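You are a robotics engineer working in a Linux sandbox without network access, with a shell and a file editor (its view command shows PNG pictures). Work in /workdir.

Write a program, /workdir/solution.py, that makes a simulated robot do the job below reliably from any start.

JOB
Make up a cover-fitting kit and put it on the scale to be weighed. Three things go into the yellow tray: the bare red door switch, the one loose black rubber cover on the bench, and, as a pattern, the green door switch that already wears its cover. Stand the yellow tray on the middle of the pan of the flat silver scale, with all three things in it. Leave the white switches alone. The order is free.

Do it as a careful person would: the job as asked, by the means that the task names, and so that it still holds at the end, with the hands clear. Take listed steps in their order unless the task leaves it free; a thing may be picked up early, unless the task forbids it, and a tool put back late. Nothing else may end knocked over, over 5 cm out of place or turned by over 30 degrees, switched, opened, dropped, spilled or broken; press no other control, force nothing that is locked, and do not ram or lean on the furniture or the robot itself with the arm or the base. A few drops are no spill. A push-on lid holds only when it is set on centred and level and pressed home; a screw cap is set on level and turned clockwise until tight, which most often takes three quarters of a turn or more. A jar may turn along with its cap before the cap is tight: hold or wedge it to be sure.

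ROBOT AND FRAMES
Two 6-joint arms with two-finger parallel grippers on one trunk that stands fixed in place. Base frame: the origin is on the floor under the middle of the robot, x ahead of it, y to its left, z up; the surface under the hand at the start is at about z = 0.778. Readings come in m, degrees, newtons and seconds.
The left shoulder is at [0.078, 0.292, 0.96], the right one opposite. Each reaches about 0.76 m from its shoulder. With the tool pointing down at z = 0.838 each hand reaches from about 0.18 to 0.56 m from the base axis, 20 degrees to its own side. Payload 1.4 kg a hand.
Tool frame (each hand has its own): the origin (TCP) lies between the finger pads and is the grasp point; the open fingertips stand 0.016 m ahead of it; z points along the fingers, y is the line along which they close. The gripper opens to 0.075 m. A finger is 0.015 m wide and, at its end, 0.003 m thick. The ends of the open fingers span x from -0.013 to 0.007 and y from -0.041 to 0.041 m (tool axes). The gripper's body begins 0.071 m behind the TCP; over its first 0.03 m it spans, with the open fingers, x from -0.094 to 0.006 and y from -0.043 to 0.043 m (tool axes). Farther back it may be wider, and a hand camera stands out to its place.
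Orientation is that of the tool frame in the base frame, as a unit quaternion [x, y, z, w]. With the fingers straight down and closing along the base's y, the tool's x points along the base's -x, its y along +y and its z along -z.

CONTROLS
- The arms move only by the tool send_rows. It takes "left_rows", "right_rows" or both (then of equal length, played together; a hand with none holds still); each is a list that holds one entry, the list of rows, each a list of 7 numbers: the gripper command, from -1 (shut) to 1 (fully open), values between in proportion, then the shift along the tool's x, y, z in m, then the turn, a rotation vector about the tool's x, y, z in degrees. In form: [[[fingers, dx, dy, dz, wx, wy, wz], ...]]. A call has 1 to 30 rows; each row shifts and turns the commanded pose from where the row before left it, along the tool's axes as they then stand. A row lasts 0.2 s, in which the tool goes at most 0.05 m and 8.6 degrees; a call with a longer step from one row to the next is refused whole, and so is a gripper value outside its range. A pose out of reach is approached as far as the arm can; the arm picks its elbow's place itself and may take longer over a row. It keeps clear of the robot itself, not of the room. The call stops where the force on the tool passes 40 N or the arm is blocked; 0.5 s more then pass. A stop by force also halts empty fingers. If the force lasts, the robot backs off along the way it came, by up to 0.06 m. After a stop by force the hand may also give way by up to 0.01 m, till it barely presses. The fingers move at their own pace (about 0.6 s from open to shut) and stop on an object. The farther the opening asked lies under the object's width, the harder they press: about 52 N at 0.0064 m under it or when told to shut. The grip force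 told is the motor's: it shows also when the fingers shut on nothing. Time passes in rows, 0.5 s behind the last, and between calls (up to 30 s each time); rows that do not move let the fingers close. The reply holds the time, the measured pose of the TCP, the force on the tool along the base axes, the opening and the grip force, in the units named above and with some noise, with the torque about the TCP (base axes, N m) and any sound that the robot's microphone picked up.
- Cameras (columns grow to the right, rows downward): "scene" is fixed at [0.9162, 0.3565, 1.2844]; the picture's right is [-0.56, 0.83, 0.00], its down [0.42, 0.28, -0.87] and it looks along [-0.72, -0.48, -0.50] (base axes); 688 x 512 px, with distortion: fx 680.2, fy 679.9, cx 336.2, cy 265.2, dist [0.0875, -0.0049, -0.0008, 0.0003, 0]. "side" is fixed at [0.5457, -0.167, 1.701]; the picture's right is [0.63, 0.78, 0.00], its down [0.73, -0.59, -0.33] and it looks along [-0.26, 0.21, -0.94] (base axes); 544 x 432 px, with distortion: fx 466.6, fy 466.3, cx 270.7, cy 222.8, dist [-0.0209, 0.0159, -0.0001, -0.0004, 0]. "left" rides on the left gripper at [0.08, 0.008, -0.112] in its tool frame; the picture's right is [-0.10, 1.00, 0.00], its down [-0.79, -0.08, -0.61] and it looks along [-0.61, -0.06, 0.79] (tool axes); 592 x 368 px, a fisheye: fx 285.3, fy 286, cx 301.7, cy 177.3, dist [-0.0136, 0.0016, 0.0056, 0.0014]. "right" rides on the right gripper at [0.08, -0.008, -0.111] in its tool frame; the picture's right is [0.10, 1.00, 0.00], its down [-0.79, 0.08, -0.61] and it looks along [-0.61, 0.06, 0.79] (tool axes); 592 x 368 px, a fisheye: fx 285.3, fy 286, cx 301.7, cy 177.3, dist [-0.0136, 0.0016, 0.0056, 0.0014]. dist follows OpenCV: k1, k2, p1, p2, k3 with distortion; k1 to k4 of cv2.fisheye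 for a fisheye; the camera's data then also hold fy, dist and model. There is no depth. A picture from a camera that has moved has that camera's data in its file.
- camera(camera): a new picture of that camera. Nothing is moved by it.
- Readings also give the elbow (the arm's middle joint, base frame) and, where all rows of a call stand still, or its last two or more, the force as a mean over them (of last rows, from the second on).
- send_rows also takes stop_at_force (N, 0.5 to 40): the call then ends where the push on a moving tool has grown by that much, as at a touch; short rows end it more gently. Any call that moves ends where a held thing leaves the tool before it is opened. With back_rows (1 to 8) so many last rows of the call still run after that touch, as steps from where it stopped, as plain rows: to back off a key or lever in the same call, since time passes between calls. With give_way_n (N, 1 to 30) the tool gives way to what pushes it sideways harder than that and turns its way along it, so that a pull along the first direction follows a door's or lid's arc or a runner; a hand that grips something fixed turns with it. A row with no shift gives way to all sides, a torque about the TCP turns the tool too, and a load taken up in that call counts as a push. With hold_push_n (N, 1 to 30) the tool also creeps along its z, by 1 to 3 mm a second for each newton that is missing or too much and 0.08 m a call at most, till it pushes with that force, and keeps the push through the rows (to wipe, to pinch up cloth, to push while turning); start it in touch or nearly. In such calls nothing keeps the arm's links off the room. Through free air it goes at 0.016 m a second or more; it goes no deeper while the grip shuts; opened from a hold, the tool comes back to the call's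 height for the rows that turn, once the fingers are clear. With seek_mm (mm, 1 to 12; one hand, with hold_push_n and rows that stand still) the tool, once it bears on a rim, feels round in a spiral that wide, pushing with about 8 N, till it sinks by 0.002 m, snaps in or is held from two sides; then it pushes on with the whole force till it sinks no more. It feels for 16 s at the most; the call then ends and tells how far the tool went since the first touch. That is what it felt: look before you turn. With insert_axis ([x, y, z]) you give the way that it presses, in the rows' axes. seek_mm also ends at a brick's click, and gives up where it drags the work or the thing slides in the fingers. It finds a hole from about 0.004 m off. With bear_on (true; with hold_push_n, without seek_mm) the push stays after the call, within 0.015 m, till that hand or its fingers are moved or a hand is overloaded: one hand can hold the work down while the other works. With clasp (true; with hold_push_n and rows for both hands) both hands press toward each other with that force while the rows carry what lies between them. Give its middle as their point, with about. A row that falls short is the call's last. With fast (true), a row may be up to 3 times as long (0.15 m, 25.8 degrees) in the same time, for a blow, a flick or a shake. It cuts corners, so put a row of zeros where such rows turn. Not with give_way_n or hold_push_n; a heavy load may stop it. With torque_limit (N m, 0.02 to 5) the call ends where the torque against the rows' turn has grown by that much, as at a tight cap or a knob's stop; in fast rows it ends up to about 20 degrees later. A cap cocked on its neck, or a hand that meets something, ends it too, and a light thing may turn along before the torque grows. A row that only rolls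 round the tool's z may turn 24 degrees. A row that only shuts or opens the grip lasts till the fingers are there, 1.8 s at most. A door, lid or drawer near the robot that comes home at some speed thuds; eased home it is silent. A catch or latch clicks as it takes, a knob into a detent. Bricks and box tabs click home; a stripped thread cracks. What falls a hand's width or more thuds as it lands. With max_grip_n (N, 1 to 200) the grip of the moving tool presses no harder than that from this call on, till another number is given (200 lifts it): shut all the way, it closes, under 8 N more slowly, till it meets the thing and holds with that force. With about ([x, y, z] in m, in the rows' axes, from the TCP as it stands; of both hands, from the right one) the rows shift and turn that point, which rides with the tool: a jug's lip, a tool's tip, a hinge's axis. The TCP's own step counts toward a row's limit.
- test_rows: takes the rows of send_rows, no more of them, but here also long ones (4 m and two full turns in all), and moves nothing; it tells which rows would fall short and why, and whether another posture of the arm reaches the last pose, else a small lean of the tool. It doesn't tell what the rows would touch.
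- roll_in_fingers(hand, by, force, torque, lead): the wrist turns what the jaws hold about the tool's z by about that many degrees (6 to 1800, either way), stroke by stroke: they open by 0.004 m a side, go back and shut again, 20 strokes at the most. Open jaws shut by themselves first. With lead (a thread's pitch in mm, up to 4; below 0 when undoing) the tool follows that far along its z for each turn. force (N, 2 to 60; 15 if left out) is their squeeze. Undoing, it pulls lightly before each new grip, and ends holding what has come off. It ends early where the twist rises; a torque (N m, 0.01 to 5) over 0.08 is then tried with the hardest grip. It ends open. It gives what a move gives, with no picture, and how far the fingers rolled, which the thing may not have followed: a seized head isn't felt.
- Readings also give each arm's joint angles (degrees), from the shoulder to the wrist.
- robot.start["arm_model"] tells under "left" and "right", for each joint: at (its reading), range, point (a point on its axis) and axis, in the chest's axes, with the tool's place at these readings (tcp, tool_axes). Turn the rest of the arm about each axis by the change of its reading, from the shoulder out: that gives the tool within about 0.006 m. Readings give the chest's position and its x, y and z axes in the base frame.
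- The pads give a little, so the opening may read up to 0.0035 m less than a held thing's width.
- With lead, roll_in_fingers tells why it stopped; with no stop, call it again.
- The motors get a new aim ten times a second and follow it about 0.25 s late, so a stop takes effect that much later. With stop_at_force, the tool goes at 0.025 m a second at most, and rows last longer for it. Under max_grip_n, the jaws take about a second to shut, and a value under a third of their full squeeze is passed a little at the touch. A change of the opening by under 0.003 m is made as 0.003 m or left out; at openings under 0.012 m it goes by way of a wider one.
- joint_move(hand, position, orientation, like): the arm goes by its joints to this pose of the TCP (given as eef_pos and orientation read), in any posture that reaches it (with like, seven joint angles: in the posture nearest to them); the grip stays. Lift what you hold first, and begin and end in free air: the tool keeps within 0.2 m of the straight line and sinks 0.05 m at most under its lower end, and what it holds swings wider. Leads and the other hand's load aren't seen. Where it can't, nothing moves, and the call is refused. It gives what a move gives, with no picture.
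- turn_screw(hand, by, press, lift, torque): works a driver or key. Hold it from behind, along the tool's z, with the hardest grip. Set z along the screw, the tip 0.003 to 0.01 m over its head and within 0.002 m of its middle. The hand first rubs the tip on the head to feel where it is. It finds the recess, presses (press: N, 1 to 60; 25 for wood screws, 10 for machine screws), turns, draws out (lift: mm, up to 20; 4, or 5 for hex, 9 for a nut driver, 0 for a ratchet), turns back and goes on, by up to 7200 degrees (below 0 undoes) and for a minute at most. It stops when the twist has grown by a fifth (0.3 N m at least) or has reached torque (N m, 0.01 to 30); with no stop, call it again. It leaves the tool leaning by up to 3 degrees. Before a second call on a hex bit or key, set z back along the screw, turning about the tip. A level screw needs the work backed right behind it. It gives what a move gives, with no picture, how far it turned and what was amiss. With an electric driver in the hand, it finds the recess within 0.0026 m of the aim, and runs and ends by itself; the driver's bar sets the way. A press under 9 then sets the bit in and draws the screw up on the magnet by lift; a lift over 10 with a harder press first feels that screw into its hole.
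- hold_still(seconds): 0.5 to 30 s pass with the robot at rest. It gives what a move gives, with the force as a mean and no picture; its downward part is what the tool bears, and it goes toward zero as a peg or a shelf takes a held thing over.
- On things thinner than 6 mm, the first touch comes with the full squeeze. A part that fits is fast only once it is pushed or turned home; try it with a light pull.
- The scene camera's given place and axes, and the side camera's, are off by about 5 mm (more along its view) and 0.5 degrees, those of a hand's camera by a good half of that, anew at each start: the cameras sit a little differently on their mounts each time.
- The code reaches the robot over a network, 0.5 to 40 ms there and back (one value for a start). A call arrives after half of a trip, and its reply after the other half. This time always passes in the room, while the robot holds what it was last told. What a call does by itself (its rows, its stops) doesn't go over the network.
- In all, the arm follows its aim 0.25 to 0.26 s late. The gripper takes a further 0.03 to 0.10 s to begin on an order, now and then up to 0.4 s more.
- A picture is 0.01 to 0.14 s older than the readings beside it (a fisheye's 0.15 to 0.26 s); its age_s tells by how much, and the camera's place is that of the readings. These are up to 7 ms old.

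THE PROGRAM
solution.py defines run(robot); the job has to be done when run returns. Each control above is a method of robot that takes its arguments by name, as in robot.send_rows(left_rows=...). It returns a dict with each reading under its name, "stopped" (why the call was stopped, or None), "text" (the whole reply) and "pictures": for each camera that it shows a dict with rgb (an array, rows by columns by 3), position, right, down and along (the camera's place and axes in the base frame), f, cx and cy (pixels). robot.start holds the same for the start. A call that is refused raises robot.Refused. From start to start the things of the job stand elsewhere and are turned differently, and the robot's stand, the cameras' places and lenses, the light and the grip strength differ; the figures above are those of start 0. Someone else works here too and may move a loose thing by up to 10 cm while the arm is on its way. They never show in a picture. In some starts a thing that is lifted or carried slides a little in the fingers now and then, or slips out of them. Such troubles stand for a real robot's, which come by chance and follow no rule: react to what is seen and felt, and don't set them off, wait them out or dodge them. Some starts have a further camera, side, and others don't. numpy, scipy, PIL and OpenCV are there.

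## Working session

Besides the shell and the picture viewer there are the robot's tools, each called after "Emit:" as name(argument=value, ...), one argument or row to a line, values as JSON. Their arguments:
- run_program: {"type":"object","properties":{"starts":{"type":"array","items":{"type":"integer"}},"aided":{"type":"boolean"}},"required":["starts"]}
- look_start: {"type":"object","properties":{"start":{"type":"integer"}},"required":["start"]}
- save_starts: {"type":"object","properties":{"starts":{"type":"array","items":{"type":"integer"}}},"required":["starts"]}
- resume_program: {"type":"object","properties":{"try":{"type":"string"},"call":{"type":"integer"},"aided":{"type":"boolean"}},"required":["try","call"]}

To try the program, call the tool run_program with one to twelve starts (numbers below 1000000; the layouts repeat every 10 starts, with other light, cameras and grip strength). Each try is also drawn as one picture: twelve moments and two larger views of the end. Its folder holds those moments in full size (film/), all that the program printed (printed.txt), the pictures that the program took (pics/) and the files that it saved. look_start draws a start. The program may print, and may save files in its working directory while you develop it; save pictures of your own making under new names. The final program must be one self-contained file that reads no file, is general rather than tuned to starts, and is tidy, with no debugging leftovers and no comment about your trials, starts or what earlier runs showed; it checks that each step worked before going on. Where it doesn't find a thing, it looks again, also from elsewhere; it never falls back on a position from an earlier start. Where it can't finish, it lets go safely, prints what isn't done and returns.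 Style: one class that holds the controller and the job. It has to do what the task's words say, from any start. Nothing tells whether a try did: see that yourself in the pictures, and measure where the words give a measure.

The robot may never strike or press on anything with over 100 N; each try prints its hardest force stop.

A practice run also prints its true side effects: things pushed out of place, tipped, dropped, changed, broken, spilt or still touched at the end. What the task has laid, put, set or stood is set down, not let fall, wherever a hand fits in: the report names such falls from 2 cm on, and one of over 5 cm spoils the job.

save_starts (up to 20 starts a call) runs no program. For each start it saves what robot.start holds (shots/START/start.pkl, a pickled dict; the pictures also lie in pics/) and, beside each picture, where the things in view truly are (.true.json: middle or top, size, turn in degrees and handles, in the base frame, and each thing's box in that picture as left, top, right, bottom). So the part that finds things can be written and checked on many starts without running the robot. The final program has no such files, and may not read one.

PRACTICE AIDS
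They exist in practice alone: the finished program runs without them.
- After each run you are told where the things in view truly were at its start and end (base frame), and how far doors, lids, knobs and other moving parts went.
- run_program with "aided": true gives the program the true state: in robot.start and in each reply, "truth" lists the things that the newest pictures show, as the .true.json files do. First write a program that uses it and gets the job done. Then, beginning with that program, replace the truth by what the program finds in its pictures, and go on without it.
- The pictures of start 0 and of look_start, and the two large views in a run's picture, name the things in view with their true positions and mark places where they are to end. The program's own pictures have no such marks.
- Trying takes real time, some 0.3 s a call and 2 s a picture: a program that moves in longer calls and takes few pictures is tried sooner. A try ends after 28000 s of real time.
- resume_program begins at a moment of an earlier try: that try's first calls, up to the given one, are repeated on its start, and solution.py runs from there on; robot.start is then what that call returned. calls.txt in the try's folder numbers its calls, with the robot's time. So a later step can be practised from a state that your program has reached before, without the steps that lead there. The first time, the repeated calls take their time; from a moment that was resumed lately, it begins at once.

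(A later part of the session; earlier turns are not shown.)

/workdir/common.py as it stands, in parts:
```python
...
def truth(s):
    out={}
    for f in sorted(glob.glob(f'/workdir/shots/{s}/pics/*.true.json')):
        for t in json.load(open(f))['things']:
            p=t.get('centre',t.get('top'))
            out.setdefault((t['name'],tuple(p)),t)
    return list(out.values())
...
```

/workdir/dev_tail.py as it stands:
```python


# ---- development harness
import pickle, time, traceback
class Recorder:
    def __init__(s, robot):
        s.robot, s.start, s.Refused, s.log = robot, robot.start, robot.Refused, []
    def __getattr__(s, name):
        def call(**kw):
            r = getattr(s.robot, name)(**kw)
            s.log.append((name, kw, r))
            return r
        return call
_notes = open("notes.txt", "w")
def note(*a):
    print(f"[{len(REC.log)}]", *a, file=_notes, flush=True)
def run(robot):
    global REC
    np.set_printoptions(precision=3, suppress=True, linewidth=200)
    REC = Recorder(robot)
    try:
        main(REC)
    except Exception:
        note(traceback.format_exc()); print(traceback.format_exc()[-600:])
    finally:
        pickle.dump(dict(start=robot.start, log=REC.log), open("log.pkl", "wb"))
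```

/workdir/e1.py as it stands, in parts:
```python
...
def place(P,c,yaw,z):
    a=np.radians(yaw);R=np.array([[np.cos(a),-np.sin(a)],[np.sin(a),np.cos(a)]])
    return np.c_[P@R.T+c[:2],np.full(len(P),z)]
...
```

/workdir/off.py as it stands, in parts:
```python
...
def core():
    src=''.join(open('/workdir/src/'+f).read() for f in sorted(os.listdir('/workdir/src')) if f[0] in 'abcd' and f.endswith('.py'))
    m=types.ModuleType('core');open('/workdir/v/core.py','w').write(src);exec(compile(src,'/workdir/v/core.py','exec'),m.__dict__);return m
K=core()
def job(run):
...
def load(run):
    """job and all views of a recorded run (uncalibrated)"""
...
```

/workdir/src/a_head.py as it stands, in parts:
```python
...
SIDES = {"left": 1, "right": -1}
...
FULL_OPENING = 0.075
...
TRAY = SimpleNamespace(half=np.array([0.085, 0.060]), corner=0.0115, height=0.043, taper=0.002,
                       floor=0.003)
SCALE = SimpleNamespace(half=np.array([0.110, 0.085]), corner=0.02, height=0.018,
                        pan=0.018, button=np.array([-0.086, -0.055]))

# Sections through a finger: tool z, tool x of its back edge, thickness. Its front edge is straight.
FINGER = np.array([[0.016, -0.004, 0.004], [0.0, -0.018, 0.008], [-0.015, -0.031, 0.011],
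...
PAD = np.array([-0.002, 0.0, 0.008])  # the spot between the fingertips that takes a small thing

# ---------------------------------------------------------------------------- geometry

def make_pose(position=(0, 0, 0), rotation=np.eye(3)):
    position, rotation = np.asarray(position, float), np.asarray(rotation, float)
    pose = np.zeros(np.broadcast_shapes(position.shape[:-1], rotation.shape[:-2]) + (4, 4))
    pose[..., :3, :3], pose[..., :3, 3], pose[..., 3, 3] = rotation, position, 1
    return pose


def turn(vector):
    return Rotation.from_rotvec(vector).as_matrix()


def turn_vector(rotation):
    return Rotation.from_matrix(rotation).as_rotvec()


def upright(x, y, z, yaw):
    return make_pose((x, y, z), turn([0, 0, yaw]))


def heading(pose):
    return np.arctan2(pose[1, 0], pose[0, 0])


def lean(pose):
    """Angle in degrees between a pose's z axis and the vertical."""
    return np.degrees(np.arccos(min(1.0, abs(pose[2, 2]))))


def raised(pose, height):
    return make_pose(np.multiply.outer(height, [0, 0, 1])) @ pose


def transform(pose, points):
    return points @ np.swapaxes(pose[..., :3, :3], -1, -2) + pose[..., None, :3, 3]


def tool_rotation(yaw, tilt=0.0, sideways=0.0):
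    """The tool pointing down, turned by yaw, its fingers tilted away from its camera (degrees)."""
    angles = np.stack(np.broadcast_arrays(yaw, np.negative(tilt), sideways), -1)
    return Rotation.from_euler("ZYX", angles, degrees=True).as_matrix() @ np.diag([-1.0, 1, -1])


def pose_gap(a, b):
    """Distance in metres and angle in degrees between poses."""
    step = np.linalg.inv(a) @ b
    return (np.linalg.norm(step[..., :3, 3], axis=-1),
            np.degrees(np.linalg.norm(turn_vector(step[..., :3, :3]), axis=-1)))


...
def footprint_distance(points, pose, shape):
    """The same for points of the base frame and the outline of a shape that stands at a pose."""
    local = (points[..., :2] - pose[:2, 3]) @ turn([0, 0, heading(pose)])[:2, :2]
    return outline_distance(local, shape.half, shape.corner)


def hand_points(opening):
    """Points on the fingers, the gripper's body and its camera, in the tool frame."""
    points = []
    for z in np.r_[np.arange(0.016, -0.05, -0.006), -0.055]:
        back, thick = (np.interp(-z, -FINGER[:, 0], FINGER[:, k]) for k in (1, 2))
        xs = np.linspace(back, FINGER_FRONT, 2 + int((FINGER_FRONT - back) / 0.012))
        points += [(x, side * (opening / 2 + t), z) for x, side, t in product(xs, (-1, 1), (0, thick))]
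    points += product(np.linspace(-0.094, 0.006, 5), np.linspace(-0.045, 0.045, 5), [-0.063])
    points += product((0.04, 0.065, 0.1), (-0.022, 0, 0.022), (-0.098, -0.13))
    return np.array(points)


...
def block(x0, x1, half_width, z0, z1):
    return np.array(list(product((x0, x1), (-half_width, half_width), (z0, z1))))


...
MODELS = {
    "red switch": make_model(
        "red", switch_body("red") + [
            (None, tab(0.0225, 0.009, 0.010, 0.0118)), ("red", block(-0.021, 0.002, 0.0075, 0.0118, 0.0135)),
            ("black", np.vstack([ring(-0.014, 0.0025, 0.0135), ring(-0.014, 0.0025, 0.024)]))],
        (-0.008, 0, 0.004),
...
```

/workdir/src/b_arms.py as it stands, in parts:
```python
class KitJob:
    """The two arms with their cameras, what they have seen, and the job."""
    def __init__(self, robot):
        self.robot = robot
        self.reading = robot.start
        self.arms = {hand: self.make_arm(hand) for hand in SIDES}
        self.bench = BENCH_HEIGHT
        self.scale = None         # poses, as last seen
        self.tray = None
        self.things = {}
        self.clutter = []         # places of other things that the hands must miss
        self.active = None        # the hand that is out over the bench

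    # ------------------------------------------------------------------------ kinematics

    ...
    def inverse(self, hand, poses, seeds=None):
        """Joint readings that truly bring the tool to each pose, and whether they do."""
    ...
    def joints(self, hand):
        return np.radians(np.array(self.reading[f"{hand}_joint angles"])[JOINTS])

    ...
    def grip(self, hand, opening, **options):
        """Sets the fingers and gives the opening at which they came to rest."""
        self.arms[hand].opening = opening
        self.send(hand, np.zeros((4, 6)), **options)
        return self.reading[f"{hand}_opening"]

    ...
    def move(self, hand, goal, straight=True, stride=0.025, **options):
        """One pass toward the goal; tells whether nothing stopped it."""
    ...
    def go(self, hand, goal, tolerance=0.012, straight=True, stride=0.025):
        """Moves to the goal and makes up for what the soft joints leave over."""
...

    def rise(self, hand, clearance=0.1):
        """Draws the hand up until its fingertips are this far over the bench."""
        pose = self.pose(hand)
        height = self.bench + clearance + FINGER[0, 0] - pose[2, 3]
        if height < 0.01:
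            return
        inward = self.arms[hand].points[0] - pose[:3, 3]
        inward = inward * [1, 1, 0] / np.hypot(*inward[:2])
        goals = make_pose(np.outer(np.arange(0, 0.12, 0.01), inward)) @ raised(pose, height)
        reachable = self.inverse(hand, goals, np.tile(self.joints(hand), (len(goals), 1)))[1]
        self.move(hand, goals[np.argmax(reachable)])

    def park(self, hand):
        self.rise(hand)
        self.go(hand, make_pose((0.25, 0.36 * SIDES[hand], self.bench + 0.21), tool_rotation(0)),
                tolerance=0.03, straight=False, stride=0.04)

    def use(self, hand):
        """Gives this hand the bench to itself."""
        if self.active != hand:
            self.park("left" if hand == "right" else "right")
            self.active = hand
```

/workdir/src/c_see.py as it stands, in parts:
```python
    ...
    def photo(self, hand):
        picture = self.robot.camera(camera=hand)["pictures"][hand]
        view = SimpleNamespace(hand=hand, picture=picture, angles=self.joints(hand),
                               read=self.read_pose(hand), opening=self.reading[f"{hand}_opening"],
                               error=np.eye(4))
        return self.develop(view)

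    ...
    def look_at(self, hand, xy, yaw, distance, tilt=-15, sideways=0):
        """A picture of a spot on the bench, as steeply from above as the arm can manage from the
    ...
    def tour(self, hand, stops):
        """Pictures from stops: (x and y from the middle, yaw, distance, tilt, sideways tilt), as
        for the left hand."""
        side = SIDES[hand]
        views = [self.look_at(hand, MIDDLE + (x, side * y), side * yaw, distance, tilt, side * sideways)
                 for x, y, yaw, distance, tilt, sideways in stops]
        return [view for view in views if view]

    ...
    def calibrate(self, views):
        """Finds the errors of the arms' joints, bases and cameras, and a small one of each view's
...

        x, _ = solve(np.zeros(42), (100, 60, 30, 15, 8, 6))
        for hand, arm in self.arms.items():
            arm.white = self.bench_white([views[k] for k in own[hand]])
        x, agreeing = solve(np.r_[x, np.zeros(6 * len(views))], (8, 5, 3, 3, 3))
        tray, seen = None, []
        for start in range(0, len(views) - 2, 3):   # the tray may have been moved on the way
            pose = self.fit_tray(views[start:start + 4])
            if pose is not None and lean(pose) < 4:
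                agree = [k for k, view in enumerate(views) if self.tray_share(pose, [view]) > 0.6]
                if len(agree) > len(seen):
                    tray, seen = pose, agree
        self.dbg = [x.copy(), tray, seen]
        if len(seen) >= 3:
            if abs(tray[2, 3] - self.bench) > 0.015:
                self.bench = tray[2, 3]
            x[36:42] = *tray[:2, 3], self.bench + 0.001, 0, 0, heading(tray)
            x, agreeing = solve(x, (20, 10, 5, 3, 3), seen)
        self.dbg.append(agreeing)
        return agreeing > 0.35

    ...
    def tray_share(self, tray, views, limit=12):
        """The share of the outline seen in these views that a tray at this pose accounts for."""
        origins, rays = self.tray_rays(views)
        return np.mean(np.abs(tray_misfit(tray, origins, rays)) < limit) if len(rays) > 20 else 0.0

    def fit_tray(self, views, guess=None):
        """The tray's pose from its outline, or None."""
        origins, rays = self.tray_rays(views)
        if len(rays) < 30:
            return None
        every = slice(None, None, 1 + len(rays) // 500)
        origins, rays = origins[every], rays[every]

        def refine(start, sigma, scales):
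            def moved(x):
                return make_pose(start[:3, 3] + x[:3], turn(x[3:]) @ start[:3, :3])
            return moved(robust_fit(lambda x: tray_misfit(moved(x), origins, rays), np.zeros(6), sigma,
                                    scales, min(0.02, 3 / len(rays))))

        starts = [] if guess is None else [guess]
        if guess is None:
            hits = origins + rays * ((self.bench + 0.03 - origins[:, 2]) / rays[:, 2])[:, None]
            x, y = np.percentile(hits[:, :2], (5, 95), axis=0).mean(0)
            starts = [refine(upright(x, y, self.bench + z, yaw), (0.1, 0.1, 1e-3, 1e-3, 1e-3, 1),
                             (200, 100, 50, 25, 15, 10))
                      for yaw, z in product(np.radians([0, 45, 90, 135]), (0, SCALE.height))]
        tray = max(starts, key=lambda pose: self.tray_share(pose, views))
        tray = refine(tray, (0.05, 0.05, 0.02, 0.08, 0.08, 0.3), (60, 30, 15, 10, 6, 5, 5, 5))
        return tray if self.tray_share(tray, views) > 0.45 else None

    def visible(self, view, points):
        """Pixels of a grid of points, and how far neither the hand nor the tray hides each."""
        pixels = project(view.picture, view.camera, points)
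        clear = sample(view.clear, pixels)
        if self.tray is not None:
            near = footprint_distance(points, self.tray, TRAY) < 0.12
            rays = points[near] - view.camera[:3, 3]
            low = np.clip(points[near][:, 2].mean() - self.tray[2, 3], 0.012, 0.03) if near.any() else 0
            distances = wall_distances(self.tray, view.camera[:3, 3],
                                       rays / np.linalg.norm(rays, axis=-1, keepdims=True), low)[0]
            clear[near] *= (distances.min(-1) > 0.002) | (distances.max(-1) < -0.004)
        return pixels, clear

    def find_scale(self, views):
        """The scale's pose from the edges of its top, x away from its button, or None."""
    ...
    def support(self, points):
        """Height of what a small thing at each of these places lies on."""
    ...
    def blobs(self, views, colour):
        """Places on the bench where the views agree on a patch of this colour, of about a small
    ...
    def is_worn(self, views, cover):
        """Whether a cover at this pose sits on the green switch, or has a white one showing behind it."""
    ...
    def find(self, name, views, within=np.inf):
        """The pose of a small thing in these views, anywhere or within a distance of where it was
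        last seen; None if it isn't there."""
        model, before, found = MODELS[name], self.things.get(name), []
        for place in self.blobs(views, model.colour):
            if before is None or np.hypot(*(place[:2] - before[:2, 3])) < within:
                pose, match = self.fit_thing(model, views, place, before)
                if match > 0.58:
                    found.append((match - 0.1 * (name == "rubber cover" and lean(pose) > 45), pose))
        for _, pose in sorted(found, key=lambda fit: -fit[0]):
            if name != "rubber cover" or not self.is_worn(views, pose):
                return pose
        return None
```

```bash
cd /workdir; export OMP_NUM_THREADS=1; python - <<'E'
s=open('src/a_head.py').read()
s=s.replace('''

# ---------------------------------------------------------------------------- geometry
''','''
CARRY_HEIGHT = 0.085                  # of the fingertips over the bench, clear of the tray on the scale
CENTRED = 0.009                       # how far from the pan's middle the tray may stand
SOFT_GRIP, FIRM_GRIP, TOUCH = 20, 200, 12   # newtons

# Where the left hand looks from (the right one mirrors it): the spot's x and y from the middle,
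# the hand's yaw, the distance, the tilt and the sideways tilt.
SURVEY = [(0.0, 0.12, 10, 0.38, -15, 0), (-0.1, 0.06, 25, 0.32, -15, 10), (0.05, 0.08, 25, 0.28, 15, -15),
          (0.08, 0.0, -30, 0.30, 20, 15), (0.0, -0.1, -60, 0.34, 0, -15), (-0.1, -0.08, -80, 0.30, -15, 10),
          (-0.02, -0.05, -10, 0.28, 5, 20), (0.0, 0.05, -50, 0.27, -10, -20)]
WIDE_SURVEY = [(-0.16, 0.25, 0, 0.32, -25, 0), (0.0, 0.28, 20, 0.32, -15, 0), (0.14, 0.2, 0, 0.3, 0, 0),
               (0.14, 0.05, -25, 0.3, 0, 0), (0.0, 0.1, 70, 0.3, -15, 0), (0.02, 0.0, -100, 0.3, -15, 0),
               (-0.16, 0.05, -45, 0.32, -25, 0)]


# ---------------------------------------------------------------------------- geometry
''',1)
s=s.replace('''def hand_points(opening):''','''def footprint(points):
    """The pose and the shape of the smallest upright box round some points."""
    (x, y), size, angle = cv2.minAreaRect(np.float32(points[:, :2] * 1000))
    return (upright(x / 1000, y / 1000, 0, np.radians(angle)),
            SimpleNamespace(half=np.array(size) / 2000, corner=0.004, height=points[:, 2].max()))


def hand_points(opening):''')
open('src/a_head.py','w').write(s)

s=open('src/b_arms.py').read()
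s=s.replace('''        self.active = None        # the hand that is out over the bench
''','''        self.active = None        # the hand that is out over the bench
        self.load = None          # the grasp with which that hand holds something
''')
a=s.index('    def rise(');b=s.index('    def park(')
s=s[:a]+'''    def lower(self, hand, goal):
        """Goes gently to a goal at which something touches down; gives the height that is left."""
        for _ in range(3):
            free = self.move(hand, raised(goal, -0.001), stride=0.004, stop_at_force=TOUCH)
            left = self.pose(hand)[2, 3] - goal[2, 3]
            if left < 0.001 or not free or self.reading[f"{hand}_ft_force"][2] > TOUCH / 2:
                break
        return left

    def rise(self, hand, height=0.1):
        """Draws the hand up until its fingertips are this far over the bench, straight up as far as
        the arm allows; tells whether nothing stopped it."""
        for _ in range(4):
            pose = self.pose(hand)
            missing = self.bench + height - transform(pose, hand_points(0))[:, 2].min()
            if missing < 0.008:
                break
            inward = (self.arms[hand].points[0] - pose[:3, 3]) * [1, 1, 0]
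            ways = np.array(list(product(np.arange(0, 0.4, 0.03), (missing, min(missing, 0.03)))))
            goals = make_pose(ways[:, :1] * inward) @ raised(pose, ways[:, 1])
            reachable = self.inverse(hand, goals, np.tile(self.joints(hand), (len(goals), 1)))[1]
            if not self.move(hand, goals[np.argmax(reachable)], stride=0.015):
                return False
        return True

'''+s[b:]
open('src/b_arms.py','w').write(s)

s=open('src/c_see.py').read()
s=s.replace('''                if match > 0.58:
                    found.append((match - 0.1 * (name == "rubber cover" and lean(pose) > 45), pose))
        for _, pose in sorted(found, key=lambda fit: -fit[0]):
            if name != "rubber cover" or not self.is_worn(views, pose):
                return pose''','''                unmoved = match > 0.5 and before is not None and pose_gap(pose, before)[0] < 0.012
                note("   fit", name, place, round(match, 2), unmoved, None if pose is None else (pose[:3, 3], round(np.degrees(heading(pose))), round(lean(pose))))
                if unmoved or match > 0.63:
                    found.append((match - 0.1 * (name == "rubber cover" and lean(pose) > 45), unmoved, pose))
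        for _, unmoved, pose in sorted(found, key=lambda fit: -fit[0]):
            if unmoved or name != "rubber cover" or not self.is_worn(views, pose):
                return pose''')
s=s.replace('''    def fit_tray(self, views, guess=None):
        """The tray's pose from its outline, or None."""''','''    def fit_tray(self, views, guess=None, loose=False):
        """The tray's pose from its outline, or None. It is taken to stand level, on the bench or on
        the scale or as high as the guess, unless the outline says otherwise or it is loose in a hand."""''')
a=s.index("        starts = [] if guess is None else [guess]");b=s.index("    def visible(")
s=s[:a]+'''        hits = origins + rays * ((self.bench + 0.03 - origins[:, 2]) / rays[:, 2])[:, None]
        x, y = np.percentile(hits[:, :2], (5, 95), axis=0).mean(0)
        starts = [upright(x, y, self.bench + z, yaw)
                  for yaw, z in product(np.radians([0, 45, 90, 135]), (0, SCALE.height))]
        for starts in ([guess], starts)[guess is None:2 - loose]:
            fits = [refine(start, (0.1, 0.1, 1e-3, 1e-3, 1e-3, 1), (200, 100, 50, 25, 15, 10)) for start in starts]
            tray = max(fits, key=lambda pose: self.tray_share(pose, views))
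            for give in (0.003, 0.02)[loose:]:
                fit = refine(tray, (0.05, 0.05, give, 4 * give, 4 * give, 0.3), (60, 30, 15, 10, 6, 5, 5, 5))
                if self.tray_share(fit, views) > (0.65 if give < 0.01 else 0.5):
                    return fit
        return None

'''+s[b:]
s=s.replace("""            if pose is not None and lean(pose) < 4:
                agree = [k for k, view in enumerate(views) if self.tray_share(pose, [view]) > 0.6]""","""            if pose is not None and lean(pose) < 4:
                agree = [k for k, view in enumerate(views) if self.tray_share(pose, [view], 15) > 0.6]""")
s=s.replace("        self.dbg = [x.copy(), tray, seen]\n","        note('calibration', None if tray is None else tray[:3, 3], seen, agreeing)\n").replace("        self.dbg.append(agreeing)\n","")
open('src/c_see.py','w').write(s)
s=open('off.py').read()
s=s.replace("K=core()","K=core();K.note=lambda *a:None")
open('off.py','w').write(s)
E
cat > src/d_job.py <<'E'

    # ------------------------------------------------------------------------ keeping track

    def in_tray(self, name):
        pose = self.things.get(name)
        if pose is None or self.tray is None:
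            return False
        inside = footprint_distance(transform(pose, MODELS[name].points), self.tray, TRAY) < 0.003
        return inside.mean() > 0.9

    def pan(self):
        return self.scale @ make_pose((SCALE.pan, 0, SCALE.height))

    def tray_on_pan(self):
        if self.tray is None or self.scale is None:
            return False
        off = self.tray[:3, 3] - self.pan()[:3, 3]
        return np.hypot(*off[:2]) < CENTRED and abs(off[2]) < 0.008 and lean(self.tray) < 4

    def set_tray(self, pose):
        """Notes the tray's pose, and gives how far it lies from the last one. What is in it moves along."""
        if self.tray is None:
            self.tray = pose
            return np.inf
        if pose[:3, 0] @ self.tray[:3, 0] < 0:
            pose = pose @ upright(0, 0, 0, np.pi)
        for name in filter(self.in_tray, MODELS):
            self.things[name] = pose @ np.linalg.inv(self.tray) @ self.things[name]
        corners = block(-TRAY.half[0], TRAY.half[0], TRAY.half[1], 0, TRAY.height)
        moved = np.linalg.norm((transform(pose, corners) - transform(self.tray, corners))[:, :2], axis=1).max()
        self.tray = pose
        return moved

    def take_stock(self, views, names, within=np.inf):
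        """Updates the tray, the scale and the named things from new views."""
        tray = None
        for recent in (views[-4:], views, views[:4]):
            tray = self.fit_tray(recent, self.tray) if tray is None and recent else tray
        if tray is None:
            self.tray = None
        else:
            self.set_tray(tray)
        scale = self.find_scale(views)
        self.scale = self.scale if scale is None else scale
        for name in names:
            self.things[name] = self.find(name, views, within)
        note("stock", *[(k, None if p is None else (p[:3, 3], round(np.degrees(heading(p))), round(lean(p), 1))) for k, p in [("tray", tray), ("scale", scale), *self.things.items()]])

    def survey(self, stops, calibrate=False):
        """Looks over the whole bench with both hands."""
        views = [view for hand in SIDES for view in self.tour(hand, stops)]
        if calibrate and not self.calibrate(views):
            views += [view for hand in SIDES for view in self.tour(hand, WIDE_SURVEY)]
            if not self.calibrate(views):
                raise RuntimeError("the hand cameras' views do not agree")
        self.take_stock(views, [name for name in MODELS if not self.in_tray(name)])
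        ours = [pose[:2, 3] for pose in self.things.values() if pose is not None]
        self.clutter = [place for place in self.blobs(views, "black")
                        if all(np.hypot(*(place[:2] - xy)) > 0.03 for xy in ours)]

    def inspect(self):
        """Looks into the tray from several sides."""
        xy = (self.pan() if self.tray is None else self.tray)[:2, 3]
        hand = "left" if xy[1] > 0 else "right"
        radial = np.degrees(np.arctan2(*(xy - self.arms[hand].points[0, :2])[::-1]))
        views = [self.look_at(hand, xy + (ahead, 0), radial + swing, distance)
                 for ahead, swing, distance in ((-0.03, -50, 0.3), (0.03, 50, 0.3), (-0.02, 0, 0.36))]
        if not any(views):
            raise RuntimeError("the tray cannot be looked at")
        self.take_stock([view for view in views if view], list(filter(self.in_tray, MODELS)), within=0.2)

    # ------------------------------------------------------------------------ planning

    def clearance(self, points, floor, without=()):
        """How far each set of points keeps from all that stands up from a floor of this height."""
        solids = [(upright(*place[:2], self.bench, 0), CLUTTER) for place in self.clutter]
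        solids += [footprint(transform(pose, MODELS[name].points)) for name, pose in self.things.items()
                   if pose is not None and name not in without]
        solids += [(pose, shape) for name, pose, shape in (("scale", self.scale, SCALE), ("tray", self.tray, TRAY))
                   if pose is not None and name not in without]
        gaps = np.full(points.shape[:-2], 0.03)
        for pose, shape in solids:
            if pose[2, 3] + shape.height > floor + 0.004:
                beside = footprint_distance(points, pose, shape)
                if shape is TRAY:
                    beside = np.abs(beside + 0.002) - 0.002
                above = (points - pose[:3, 3]) @ pose[:3, 2] - shape.height
                gaps = np.minimum(gaps, np.maximum(beside, above).min(-1))
        return gaps

    def reachable(self, hand, poses, back=0.0):
        """Which of these poses the hand reaches, both there and lifted or drawn back from there."""
        tips = transform(poses, hand_points(0))[..., 2].min(-1)
        angles, fine = self.inverse(hand, poses)
        for others in (raised(poses, self.bench + 0.07 - tips), poses @ make_pose((0, 0, -back))):
            fine &= self.inverse(hand, others, angles)[1]
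        return fine

    @staticmethod
    def crowding(gaps):
        """The drawback of passing this close to something."""
        return np.where(gaps > 0.001, 8 * (1 - np.minimum(gaps, 0.012) / 0.012) ** 2, np.inf)

    def grasps(self, name, hands):
        """Ways to take a small thing, the best first."""
        model, pose, found = MODELS[name], self.things[name], []
        floor = float(self.support(transform(pose, model.balance[None])[0]))
        options = np.array(list(product((0, 180), (-12, 0, 12), range(-20, 41, 5))))
        for (axis, point, width, drawback), spare in product(model.grips, (0.026, 0.012)):
            line, opening = pose[:3, axis], min(FULL_OPENING, width + spare)
            if abs(line[2]) > 0.5:
                continue
            rotations = tool_rotation(np.degrees(np.arctan2(-line[0], line[1])) + options[:, 0] + options[:, 1],
                                      options[:, 2])
            poses = make_pose(transform(pose, np.array([point])) - rotations @ PAD, rotations)
            deeper = np.minimum(transform(poses, hand_points(opening))[..., 2].min(1) - floor, 0.006)
            poses[:, :3, 3] -= rotations[:, :, 2] * (deeper / rotations[:, 2, 2])[:, None]
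            swept = np.vstack([hand_points(opening), hand_points(opening) - (0, 0, 0.03), hand_points(width)])
            costs = (drawback + 100 * (0.026 - spare) + np.abs(options[:, 1]) / 8 + np.abs(options[:, 2] - 3) / 20
                     + self.crowding(self.clearance(transform(poses, swept), floor, [name])))
            found += [SimpleNamespace(hand=hand, pose=poses[k], opening=opening, width=width, cost=costs[k])
                      for hand in hands for k in np.flatnonzero(self.reachable(hand, poses, 0.08) & (costs < np.inf))]
        return sorted(found, key=lambda grasp: grasp.cost)

    def placing(self, name, grasp, held):
        """Where the hand lets go of a thing that it holds like this, and the drawback of that."""
        floor, thing = self.tray[2, 3] + TRAY.floor, transform(held, MODELS[name].points)
        fingers = hand_points(min(FULL_OPENING, grasp.width + 0.012))
        options = np.array(list(product(range(0, 360, 12), (-10, 0, 10))))
        rotations = (turn(np.outer(np.radians(options[:, 0]), [0, 0, 1])) @ grasp.pose[:3, :3]
                     @ turn(np.outer(np.radians(options[:, 1]), [0, 1, 0])))
        slots = np.array(list(product(np.linspace(-0.06, 0.06, 13), np.linspace(-0.035, 0.035, 8), [0.0])))
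        points = np.vstack([fingers, thing])
        poses = make_pose(transform(self.tray, slots)[:, None] - rotations @ thing.mean(0), rotations)
        poses[..., 2, 3] = floor - (points @ np.swapaxes(rotations, 1, 2))[..., 2].min(1)
        off_centre = np.abs(slots[:, :1])   # the middle is kept free for as long as there is room at the ends
        costs = (np.abs(options[:, 1]) / 8 + 25 * (0.06 - off_centre)).ravel()
        poses = poses.reshape(-1, 4, 4)
        costs += self.crowding(self.clearance(transform(poses, points), floor, [name]))
        order = np.argsort(costs)[:np.isfinite(costs).sum()]
        for batch in np.array_split(order, 1 + len(order) // 150):
            fine = self.reachable(grasp.hand, poses[batch]) if len(batch) else []
            if any(fine):
                return poses[batch[np.argmax(fine)]], costs[batch[np.argmax(fine)]]
        return None, np.inf

    def plan_fetch(self, name, hands):
        """The best way to take a small thing with which it can also be set down in the tray."""
        best, lowest, tried = None, np.inf, []
        for grasp in self.grasps(name, hands):
            if grasp.cost > lowest - 1 or len(tried) > 20:
                break
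            if all(grasp.hand != other.hand or pose_gap(grasp.pose, other.pose)[1] > 4 for other in tried):
                tried.append(grasp)
                cost = grasp.cost + self.placing(name, grasp, np.linalg.inv(grasp.pose) @ self.things[name])[1]
                if cost < lowest:
                    best, lowest = grasp, cost
        return best

    def plan_tray(self, hands):
        """The best way to pinch a wall of the tray with which it can also be stood on the pan."""
        options = np.array(list(product(range(0, 360, 90), (0, 180), (-0.025, 0, 0.025), range(-10, 31, 5))))
        walls = make_pose(rotation=turn(np.outer(np.radians(options[:, 0]), [0, 0, 1])))
        rotations = tool_rotation(options[:, 1], options[:, 3])
        spots = np.c_[options[:, 2], np.where(options[:, 0] % 180, *TRAY.half) - 0.0015,
                      np.full(len(options), TRAY.height - 0.016)]
        grips = walls @ make_pose(spots - rotations @ PAD, rotations)
        poses, opening, found = self.tray @ grips, 0.03, []
        costs = (60 * np.abs(options[:, 2]) + np.abs(options[:, 3]) / 15
                 + self.crowding(self.clearance(transform(poses, hand_points(opening)), self.bench, ["tray"])))
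        for hand in hands:
            fine = self.reachable(hand, poses, 0.07) & (costs < np.inf)
            for end, skew in product((90, -90), (0, -12, 12, -24, 24)):
                goal = self.pan() @ upright(0, 0, 0, np.radians(end + skew))
                extra = abs(skew) / 8 + pose_gap(goal, self.tray)[1] / 60
                found += [SimpleNamespace(hand=hand, pose=poses[k], opening=opening, goal=goal, cost=costs[k] + extra)
                          for k in np.flatnonzero(fine)[self.reachable(hand, goal @ grips[fine])]] if fine.any() else []
        return min(found, key=lambda grasp: grasp.cost, default=None)

    # ------------------------------------------------------------------------ handling

    def approach(self, what, plan, look_again):
        """Brings the open fingers round a thing in stages, looking at it anew at each. plan gives
        a grasp for some hands; look_again tells from a view how far the thing lies from where it
        was thought to be."""
        hands = list(SIDES)
        for _ in range(4):
            grasp = plan(hands) or plan(list(SIDES))
            if grasp is None:
                raise RuntimeError(f"there is no way to take the {what}")
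            hand, hands = grasp.hand, [grasp.hand]
            note("grasp", what, hand, grasp.pose[:3, 3], grasp.pose[:3, 2], grasp.pose[:3, 1], round(grasp.cost, 1))
            self.use(hand)
            self.arms[hand].opening = FULL_OPENING
            over = grasp.pose @ make_pose((0, 0, -0.07))
            if pose_gap(self.pose(hand), over)[0] > 0.03 or pose_gap(self.pose(hand), over)[1] > 20:
                self.rise(hand)
                self.go(hand, self.lifted(hand, over), straight=False)
            self.go(hand, over, 0.005)
            grasp.pose, moved = look_again(self.photo(hand), grasp.pose)
            note("  moved", moved)
            if moved > 0.008:
                continue
            self.arms[hand].opening = grasp.opening
            self.go(hand, grasp.pose @ make_pose((0, 0, -0.035)), 0.002, stride=0.012)
            grasp.pose, moved = look_again(self.photo(hand), grasp.pose)
            note("  moved", moved)
            if moved > 0.008:
                continue
            if moved > 0.002:
                self.go(hand, grasp.pose @ make_pose((0, 0, -0.035)), 0.002)
            left = self.lower(hand, grasp.pose)
            note("  left", left, (self.pose(hand) - grasp.pose)[:3, 3], self.reading[f"{hand}_ft_force"])
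            if left > 0.004:
                raise RuntimeError(f"the fingers met something on their way down to the {what}")
            return grasp
        raise RuntimeError(f"the {what} does not stay in one place")

    def lifted(self, hand, pose):
        """A pose at travelling height, as nearly over this one as the hand can get."""
        high = raised(pose, max(0.0, self.bench + CARRY_HEIGHT - transform(pose, hand_points(0))[:, 2].min()))
        inward = (self.arms[hand].points[0] - pose[:3, 3]) * [1, 1, 0]
        options = make_pose(np.outer(np.arange(0, 0.3, 0.01), inward)) @ high
        return options[np.argmax(self.inverse(hand, options)[1])]

    def release(self, hand):
        """Opens the fingers just enough and draws the hand up."""
        self.grip(hand, min(FULL_OPENING, self.reading[f"{hand}_opening"] + 0.014))
        self.load = None
        self.rise(hand)
        self.arms[hand].opening = FULL_OPENING

    def look_at_tray(self, view):
        """Refits the standing tray in one view, and gives how far it has moved."""
        tray = self.fit_tray([view], self.tray)
        if tray is None:
            raise RuntimeError("the tray is not where it was")
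        return self.set_tray(tray)

    def move_tray(self):
        def look_again(view, pose):
            before = self.tray
            moved = self.look_at_tray(view)
            return self.tray @ np.linalg.inv(before) @ pose, moved

        def follow():
            """The tray's pose in the hand, from a new picture."""
            expected = self.pose(hand) @ held
            seen = self.fit_tray([self.photo(hand)], expected, loose=True)
            note("  in hand", None if seen is None else ((seen - expected)[:3, 3], np.degrees(turn_vector(seen[:3, :3] @ expected[:3, :3].T))))
            if seen is None or seen[2, 3] < expected[2, 3] - 0.022:
                raise RuntimeError("the tray is not in the hand")
            self.set_tray(seen)
            return np.linalg.inv(self.pose(hand)) @ self.tray

        grasp = self.approach("tray", self.plan_tray, look_again)
        hand, height = grasp.hand, 0.024
        held = np.linalg.inv(grasp.pose) @ self.tray
        self.load = grasp
        note("  shut", self.grip(hand, 0, max_grip_n=FIRM_GRIP))
        lift = max(grasp.goal[2, 3], self.tray[2, 3]) + height - self.tray[2, 3]
        self.go(hand, raised(grasp.pose, lift), 0.006, stride=0.012)
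        held = follow()
        self.go(hand, raised(upright(*self.tray[:2, 3], grasp.goal[2, 3], heading(self.tray)), height)
                @ np.linalg.inv(held), 0.006)
        for _ in range(3):
            self.go(hand, raised(grasp.goal, height) @ np.linalg.inv(held), 0.003)
            held = follow()
            if pose_gap(self.tray, raised(grasp.goal, height))[0] < 0.004:
                break
        left = self.lower(hand, raised(grasp.goal, -0.002) @ np.linalg.inv(held))
        note("  left", left, self.reading[f"{hand}_ft_force"])
        self.set_tray(self.pose(hand) @ held)
        self.release(hand)

    def fetch(self, name):
        def look_again(view, pose):
            before, model = self.things[name], MODELS[name]
            seen = self.find(name, [view], 0.035)
            self.things[name] = seen = self.find(name, [view], 0.15) if seen is None else seen
            if seen is None:
                raise RuntimeError(f"the {name} is not where it was")
            moved = np.linalg.norm(transform(seen, model.points) - transform(before, model.points), axis=1).max()
            return seen @ np.linalg.inv(before) @ pose, moved

        grasp = self.approach(name, lambda hands: self.plan_fetch(name, hands), look_again)
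        hand = grasp.hand
        held = np.linalg.inv(self.pose(hand)) @ self.things[name]
        self.load, self.things[name] = grasp, None
        opening = self.grip(hand, 0, max_grip_n=SOFT_GRIP)
        note("  shut", opening, self.reading[f"{hand}_grip_force"])
        grasp.width = opening + 0.002
        if not self.rise(hand, CARRY_HEIGHT) or not self.holds(hand):
            raise RuntimeError(f"the {name} did not come up with the fingers")
        for _ in range(4):
            goal = self.placing(name, grasp, held)[0]
            if goal is None:
                raise RuntimeError(f"there is no room for the {name} in the tray")
            note("  place", goal[:3, 3], goal[:3, 2], goal[:3, 1])
            self.go(hand, self.lifted(hand, goal), 0.005, straight=False)
            before = self.tray
            moved = self.look_at_tray(self.photo(hand))
            note("  tray moved", moved, self.reading[f"{hand}_opening"])
            if moved < 0.008:
                break
        goal = upright(*(self.tray - before)[:2, 3], 0, 0) @ goal
        self.go(hand, raised(goal, 0.052), 0.003, stride=0.012)
        left = self.lower(hand, goal)
        note("  left", left, (self.pose(hand) - goal)[:3, 3], self.reading[f"{hand}_ft_force"], self.reading[f"{hand}_opening"])
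        if left > 0.015 or not self.holds(hand):
            raise RuntimeError(f"the {name} did not get down to the tray's floor")
        self.things[name] = self.pose(hand) @ held
        self.release(hand)

    def holds(self, hand):
        """Whether the shut fingers have a small thing between them."""
        return self.reading[f"{hand}_opening"] > 0.002

    def let_go(self):
        """Puts back whatever is in the hand and draws the hand clear."""
        hand, grasp = self.active, self.load
        if grasp is not None and (self.holds(hand) or hasattr(grasp, "goal")):
            try:
                self.rise(hand, CARRY_HEIGHT)
                self.go(hand, self.lifted(hand, grasp.pose), straight=False)
                self.lower(hand, grasp.pose)
            except RuntimeError as error:
                print(f"While putting back: {error}.")
                pose = self.pose(hand)
                self.lower(hand, raised(pose, grasp.pose[2, 3] - pose[2, 3]))
        if grasp is not None:
            self.release(hand)
        elif hand is not None:
            self.rise(hand)

    # ------------------------------------------------------------------------ the job

    def undone(self):
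        return ["tray"] * (not self.tray_on_pan()) + [name for name in MODELS if not self.in_tray(name)]

    def step(self, part, failures):
        """Tries one part of the job, after looking for whatever it needs that is lost."""
        def lost():
            return self.tray is None or (self.scale if part == "tray" else self.things.get(part)) is None

        for stops in (SURVEY, WIDE_SURVEY):
            if lost() or (failures and stops is SURVEY):
                self.survey(stops)
        if lost():
            raise RuntimeError("not everything for it was found")
        if part in self.undone():
            self.move_tray() if part == "tray" else self.fetch(part)
        self.inspect()

    def work(self):
        self.survey(SURVEY, calibrate=True)
        attempts = dict.fromkeys(["tray", *MODELS], 0)
        failures = attempts.copy()
        while parts := [part for part in self.undone() if attempts[part] < 6]:
            part = min(parts, key=lambda part: failures[part] // 2)
            attempts[part] += 1
            try:
                self.step(part, failures[part])
            except (RuntimeError, self.robot.Refused) as error:
                print(f"Setback with the {part}: {error}.")
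                note(f"Setback with the {part}: {error}.")
                failures[part] += 1
                self.let_go()

    def run(self):
        for action in (self.work, self.let_go, lambda: self.park("left"), lambda: self.park("right")):
            try:
                action()
            except (RuntimeError, self.robot.Refused) as error:
                print(f"Stopped: {error}.")
        for part in self.undone():
            print("Not done: the tray is not on the middle of the pan." if part == "tray"
                  else f"Not done: the {part} is not in the tray.")
        if not self.undone():
            print("The tray stands on the middle of the pan with all three things in it.")


def run(robot):
    KitJob(robot).run()
E
python - <<'E'
s=open('/workdir/src/a_head.py').read()
s=s.replace('''button=np.array([-0.086, -0.055]))
''','''button=np.array([-0.086, -0.055]))
CLUTTER = SimpleNamespace(half=np.array([0.03, 0.03]), corner=0.03, height=0.026)   # any other thing
''')
open('/workdir/src/a_head.py','w').write(s)
s=open('/workdir/dev_tail.py').read()
s=s.replace("def run(robot):","main = globals().get('main', run)\ndef run(robot):")
open('/workdir/dev_tail.py','w').write(s)
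E
cat > t8.py <<'E'
# planner check on the true layouts
from off import *
from common import truth
def scene(s):
    st=pickle.load(open(f'shots/{s}/start.pkl','rb'));j=K.KitJob(types.SimpleNamespace(start=st));T=truth(s)
    g=lambda n:[t for t in T if t['name']==n]
    t=g('yellow rework tray')[0];j.tray=K.upright(*t['centre'][:2],.779,np.radians(t['yaw']))
    sc=np.array(g('parts scale')[0]['centre']);j.scale=K.upright(*sc[:2],.778,0)
    d=sc-[.43,-.14,.787]
    side=np.array([[0,0,-1],[-1,0,0],[0,1,0.]])
    j.things={'red switch':K.make_pose(np.array([.572,.046,.787])+d,side),'green switch':K.make_pose(np.array([.341,.086,.789])+d,side)}
    t=g('new rubber cover')[0];j.things['rubber cover']=K.upright(*t['centre'][:2],.7855,np.radians(t['yaw']))
    j.clutter=[np.array([.57,.155,0])+d,np.array([.615,.147,0])+d];return j
def d(P): return f'{P[:3,3]} tilt {K.lean(P):.0f} yaw {np.degrees(np.arctan2(-P[0,1],P[1,1])):.0f}'
if __name__=='__main__':
  for s in map(int,sys.argv[1:]):
    j=scene(s);t=time.time();g=j.plan_tray(list(K.SIDES));print(s,'tray',g and (g.hand,d(g.pose),round(g.cost,1)),round(time.time()-t,1));j.set_tray(g.goal)
    for n in K.MODELS:
        t=time.time();g=j.plan_fetch(n,list(K.SIDES))
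        if g is None: print('  ',n,None,len(j.grasps(n,list(K.SIDES))));continue
        held=np.linalg.inv(g.pose)@j.things[n];P,c=j.placing(n,g,held);j.things[n]=P@held
        print('  ',n[:5],g.hand[0],d(g.pose),g.width,round(g.cost,1),'->',d(P),round(c,1),(np.linalg.inv(j.tray)@j.things[n])[:2,3],round(time.time()-t,1))
E
python t8.py 0 1 2 3 4 5 6 7 8 9
```

```text
0 tray ('right', '[ 0.451 -0.008  0.814] tilt 5 yaw -2', np.float64(0.4)) 0.6
   red s l [0.558 0.046 0.795] tilt 25 yaw -0 0.045 1.1 -> [ 0.449 -0.098  0.816] tilt 25 yaw -84 1.0 [-0.028  0.003] 1.5
   green r [0.328 0.086 0.795] tilt 10 yaw -0 0.05 0.4 -> [ 0.449 -0.197  0.816] tilt 10 yaw 96 1.2 [ 0.044 -0.   ] 6.0
   rubbe r [0.273 0.049 0.795] tilt 30 yaw 112 0.022 1.4 -> [ 0.426 -0.157  0.816] tilt 30 yaw 112 6.3 [ 0.004 -0.027] 18.2
1 tray ('right', '[0.464 0.014 0.813] tilt 15 yaw -1', np.float64(1.0)) 0.6
   red s r [ 0.557 -0.004  0.795] tilt 30 yaw -0 0.045 1.4 -> [ 0.451 -0.164  0.816] tilt 30 yaw 24 0.8 [ 0.032 -0.017] 1.4
   green r [0.328 0.036 0.795] tilt 10 yaw -0 0.05 0.4 -> [ 0.449 -0.247  0.816] tilt 10 yaw 96 1.2 [-0.044  0.   ] 7.0
   rubbe r [ 0.292 -0.048  0.795] tilt 15 yaw -4 0.022 0.6 -> [ 0.419 -0.191  0.816] tilt 15 yaw 8 3.3 [0.001 0.019] 18.5
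2 tray ('right', '[ 0.486 -0.024  0.813] tilt 15 yaw -0', np.float64(1.1)) 0.6
   red s l [0.605 0.046 0.794] tilt 40 yaw -0 0.045 1.8 -> [ 0.497 -0.132  0.815] tilt 40 yaw -12 1.2 [-0.004  0.015] 2.1
   green r [0.378 0.086 0.795] tilt 10 yaw -0 0.05 0.4 -> [ 0.499 -0.197  0.816] tilt 10 yaw 96 1.2 [ 0.044 -0.   ] 4.8
   rubbe r [0.336 0.072 0.794] tilt 0 yaw 76 0.022 0.2 -> [ 0.471 -0.088  0.819] tilt 10 yaw -44 3.7 [-0.054 -0.029] 22.7
3 tray ('right', '[0.402 0.072 0.814] tilt 10 yaw 93', np.float64(0.7)) 0.8
   red s l [0.558 0.046 0.795] tilt 25 yaw -0 0.045 1.1 -> [ 0.449 -0.098  0.816] tilt 25 yaw -84 1.0 [ 0.028 -0.003] 1.8
   green r [0.328 0.086 0.795] tilt 10 yaw -0 0.05 0.4 -> [ 0.449 -0.197  0.816] tilt 10 yaw 96 1.2 [-0.044  0.   ] 6.8
   rubbe r [0.263 0.005 0.795] tilt 30 yaw 100 0.022 1.4 -> [ 0.426 -0.157  0.816] tilt 30 yaw 112 6.3 [-0.004  0.027] 20.2
4 tray ('right', '[0.431 0.022 0.814] tilt 10 yaw -0', np.float64(0.7)) 0.7
   red s l [0.558 0.046 0.795] tilt 25 yaw -0 0.045 1.1 -> [ 0.449 -0.098  0.816] tilt 25 yaw -84 1.0 [ 0.028 -0.003] 1.6
   green r [0.328 0.086 0.795] tilt 10 yaw -0 0.05 0.4 -> [ 0.449 -0.197  0.816] tilt 10 yaw 96 1.2 [-0.044  0.   ] 6.8
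   rubbe r [ 0.312 -0.006  0.795] tilt 20 yaw 39 0.022 0.8 -> [ 0.424 -0.156  0.818] tilt 30 yaw 99 7.2 [-0.004  0.026] 20.0
5 tray ('left', '[0.437 0.194 0.814] tilt 10 yaw -0', np.float64(0.7)) 0.7
   red s l [0.559 0.096 0.795] tilt 20 yaw -0 0.045 0.8 -> [ 0.431 -0.073  0.816] tilt 20 yaw -0 1.0 [-0.017 -0.004] 1.6
   green r [0.327 0.136 0.795] tilt 15 yaw -0 0.05 0.6 -> [ 0.45  -0.139  0.816] tilt 15 yaw 84 1.5 [0.035 0.003] 12.6
   rubbe r [0.301 0.02  0.794] tilt 0 yaw 85 0.05 1.6 -> [ 0.449 -0.027  0.815] tilt 0 yaw -83 3.3 [-0.061  0.001] 19.8
6 tray ('right', '[0.398 0.067 0.814] tilt 0 yaw -71', np.float64(0.3)) 0.8
   red s l [0.558 0.046 0.795] tilt 25 yaw -0 0.045 1.1 -> [ 0.449 -0.098  0.816] tilt 25 yaw -84 1.0 [-0.028  0.003] 1.6
   green r [0.329 0.086 0.794] tilt 5 yaw -0 0.05 0.1 -> [ 0.449 -0.196  0.815] tilt 5 yaw 96 1.5 [ 0.044 -0.   ] 7.1
   rubbe r [0.299 0.144 0.795] tilt 35 yaw 106 0.022 1.6 -> [ 0.426 -0.159  0.816] tilt 35 yaw 106 5.1 [ 0.004 -0.027] 20.1
7 tray ('right', '[ 0.432 -0.006  0.814] tilt 5 yaw -14', np.float64(0.6)) 0.8
   red s l [0.558 0.046 0.795] tilt 25 yaw -0 0.045 1.1 -> [ 0.449 -0.098  0.816] tilt 25 yaw -84 1.0 [-0.028  0.003] 1.7
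   green r [0.328 0.086 0.795] tilt 10 yaw -0 0.05 0.4 -> [ 0.449 -0.197  0.816] tilt 10 yaw 96 1.2 [ 0.044 -0.   ] 6.8
   rubbe r [ 0.236 -0.074  0.794] tilt 5 yaw 56 0.022 0.1 -> [ 0.419 -0.143  0.815] tilt 5 yaw 32 7.4 [ 0.003 -0.03 ] 23.0
8 tray ('right', '[ 0.437 -0.024  0.814] tilt 5 yaw -0', np.float64(0.4)) 0.9
   red s l [0.558 0.046 0.795] tilt 25 yaw -0 0.045 1.1 -> [ 0.449 -0.098  0.816] tilt 25 yaw -84 1.0 [-0.028  0.003] 1.8
   green r [0.328 0.086 0.795] tilt 10 yaw -0 0.05 0.4 -> [ 0.449 -0.197  0.816] tilt 10 yaw 96 1.2 [ 0.044 -0.   ] 8.5
   rubbe r [0.276 0.096 0.795] tilt 20 yaw 62 0.022 0.8 -> [ 0.426 -0.155  0.818] tilt 30 yaw 122 7.6 [ 0.005 -0.028] 25.0
9 tray ('right', '[ 0.479 -0.008  0.813] tilt 15 yaw 2', np.float64(1.0)) 0.8
   red s l [0.605 0.046 0.794] tilt 40 yaw -0 0.045 1.8 -> [ 0.497 -0.132  0.815] tilt 40 yaw -12 1.2 [ 0.004 -0.015] 2.8
   green r [0.378 0.086 0.795] tilt 10 yaw -0 0.05 0.4 -> [ 0.499 -0.197  0.816] tilt 10 yaw 96 1.2 [-0.044  0.   ] 6.7
   rubbe r [ 0.292 -0.055  0.794] tilt 10 yaw 86 0.022 0.6 -> [ 0.472 -0.089  0.815] tilt 10 yaw -46 2.6 [0.054 0.029] 24.0
```

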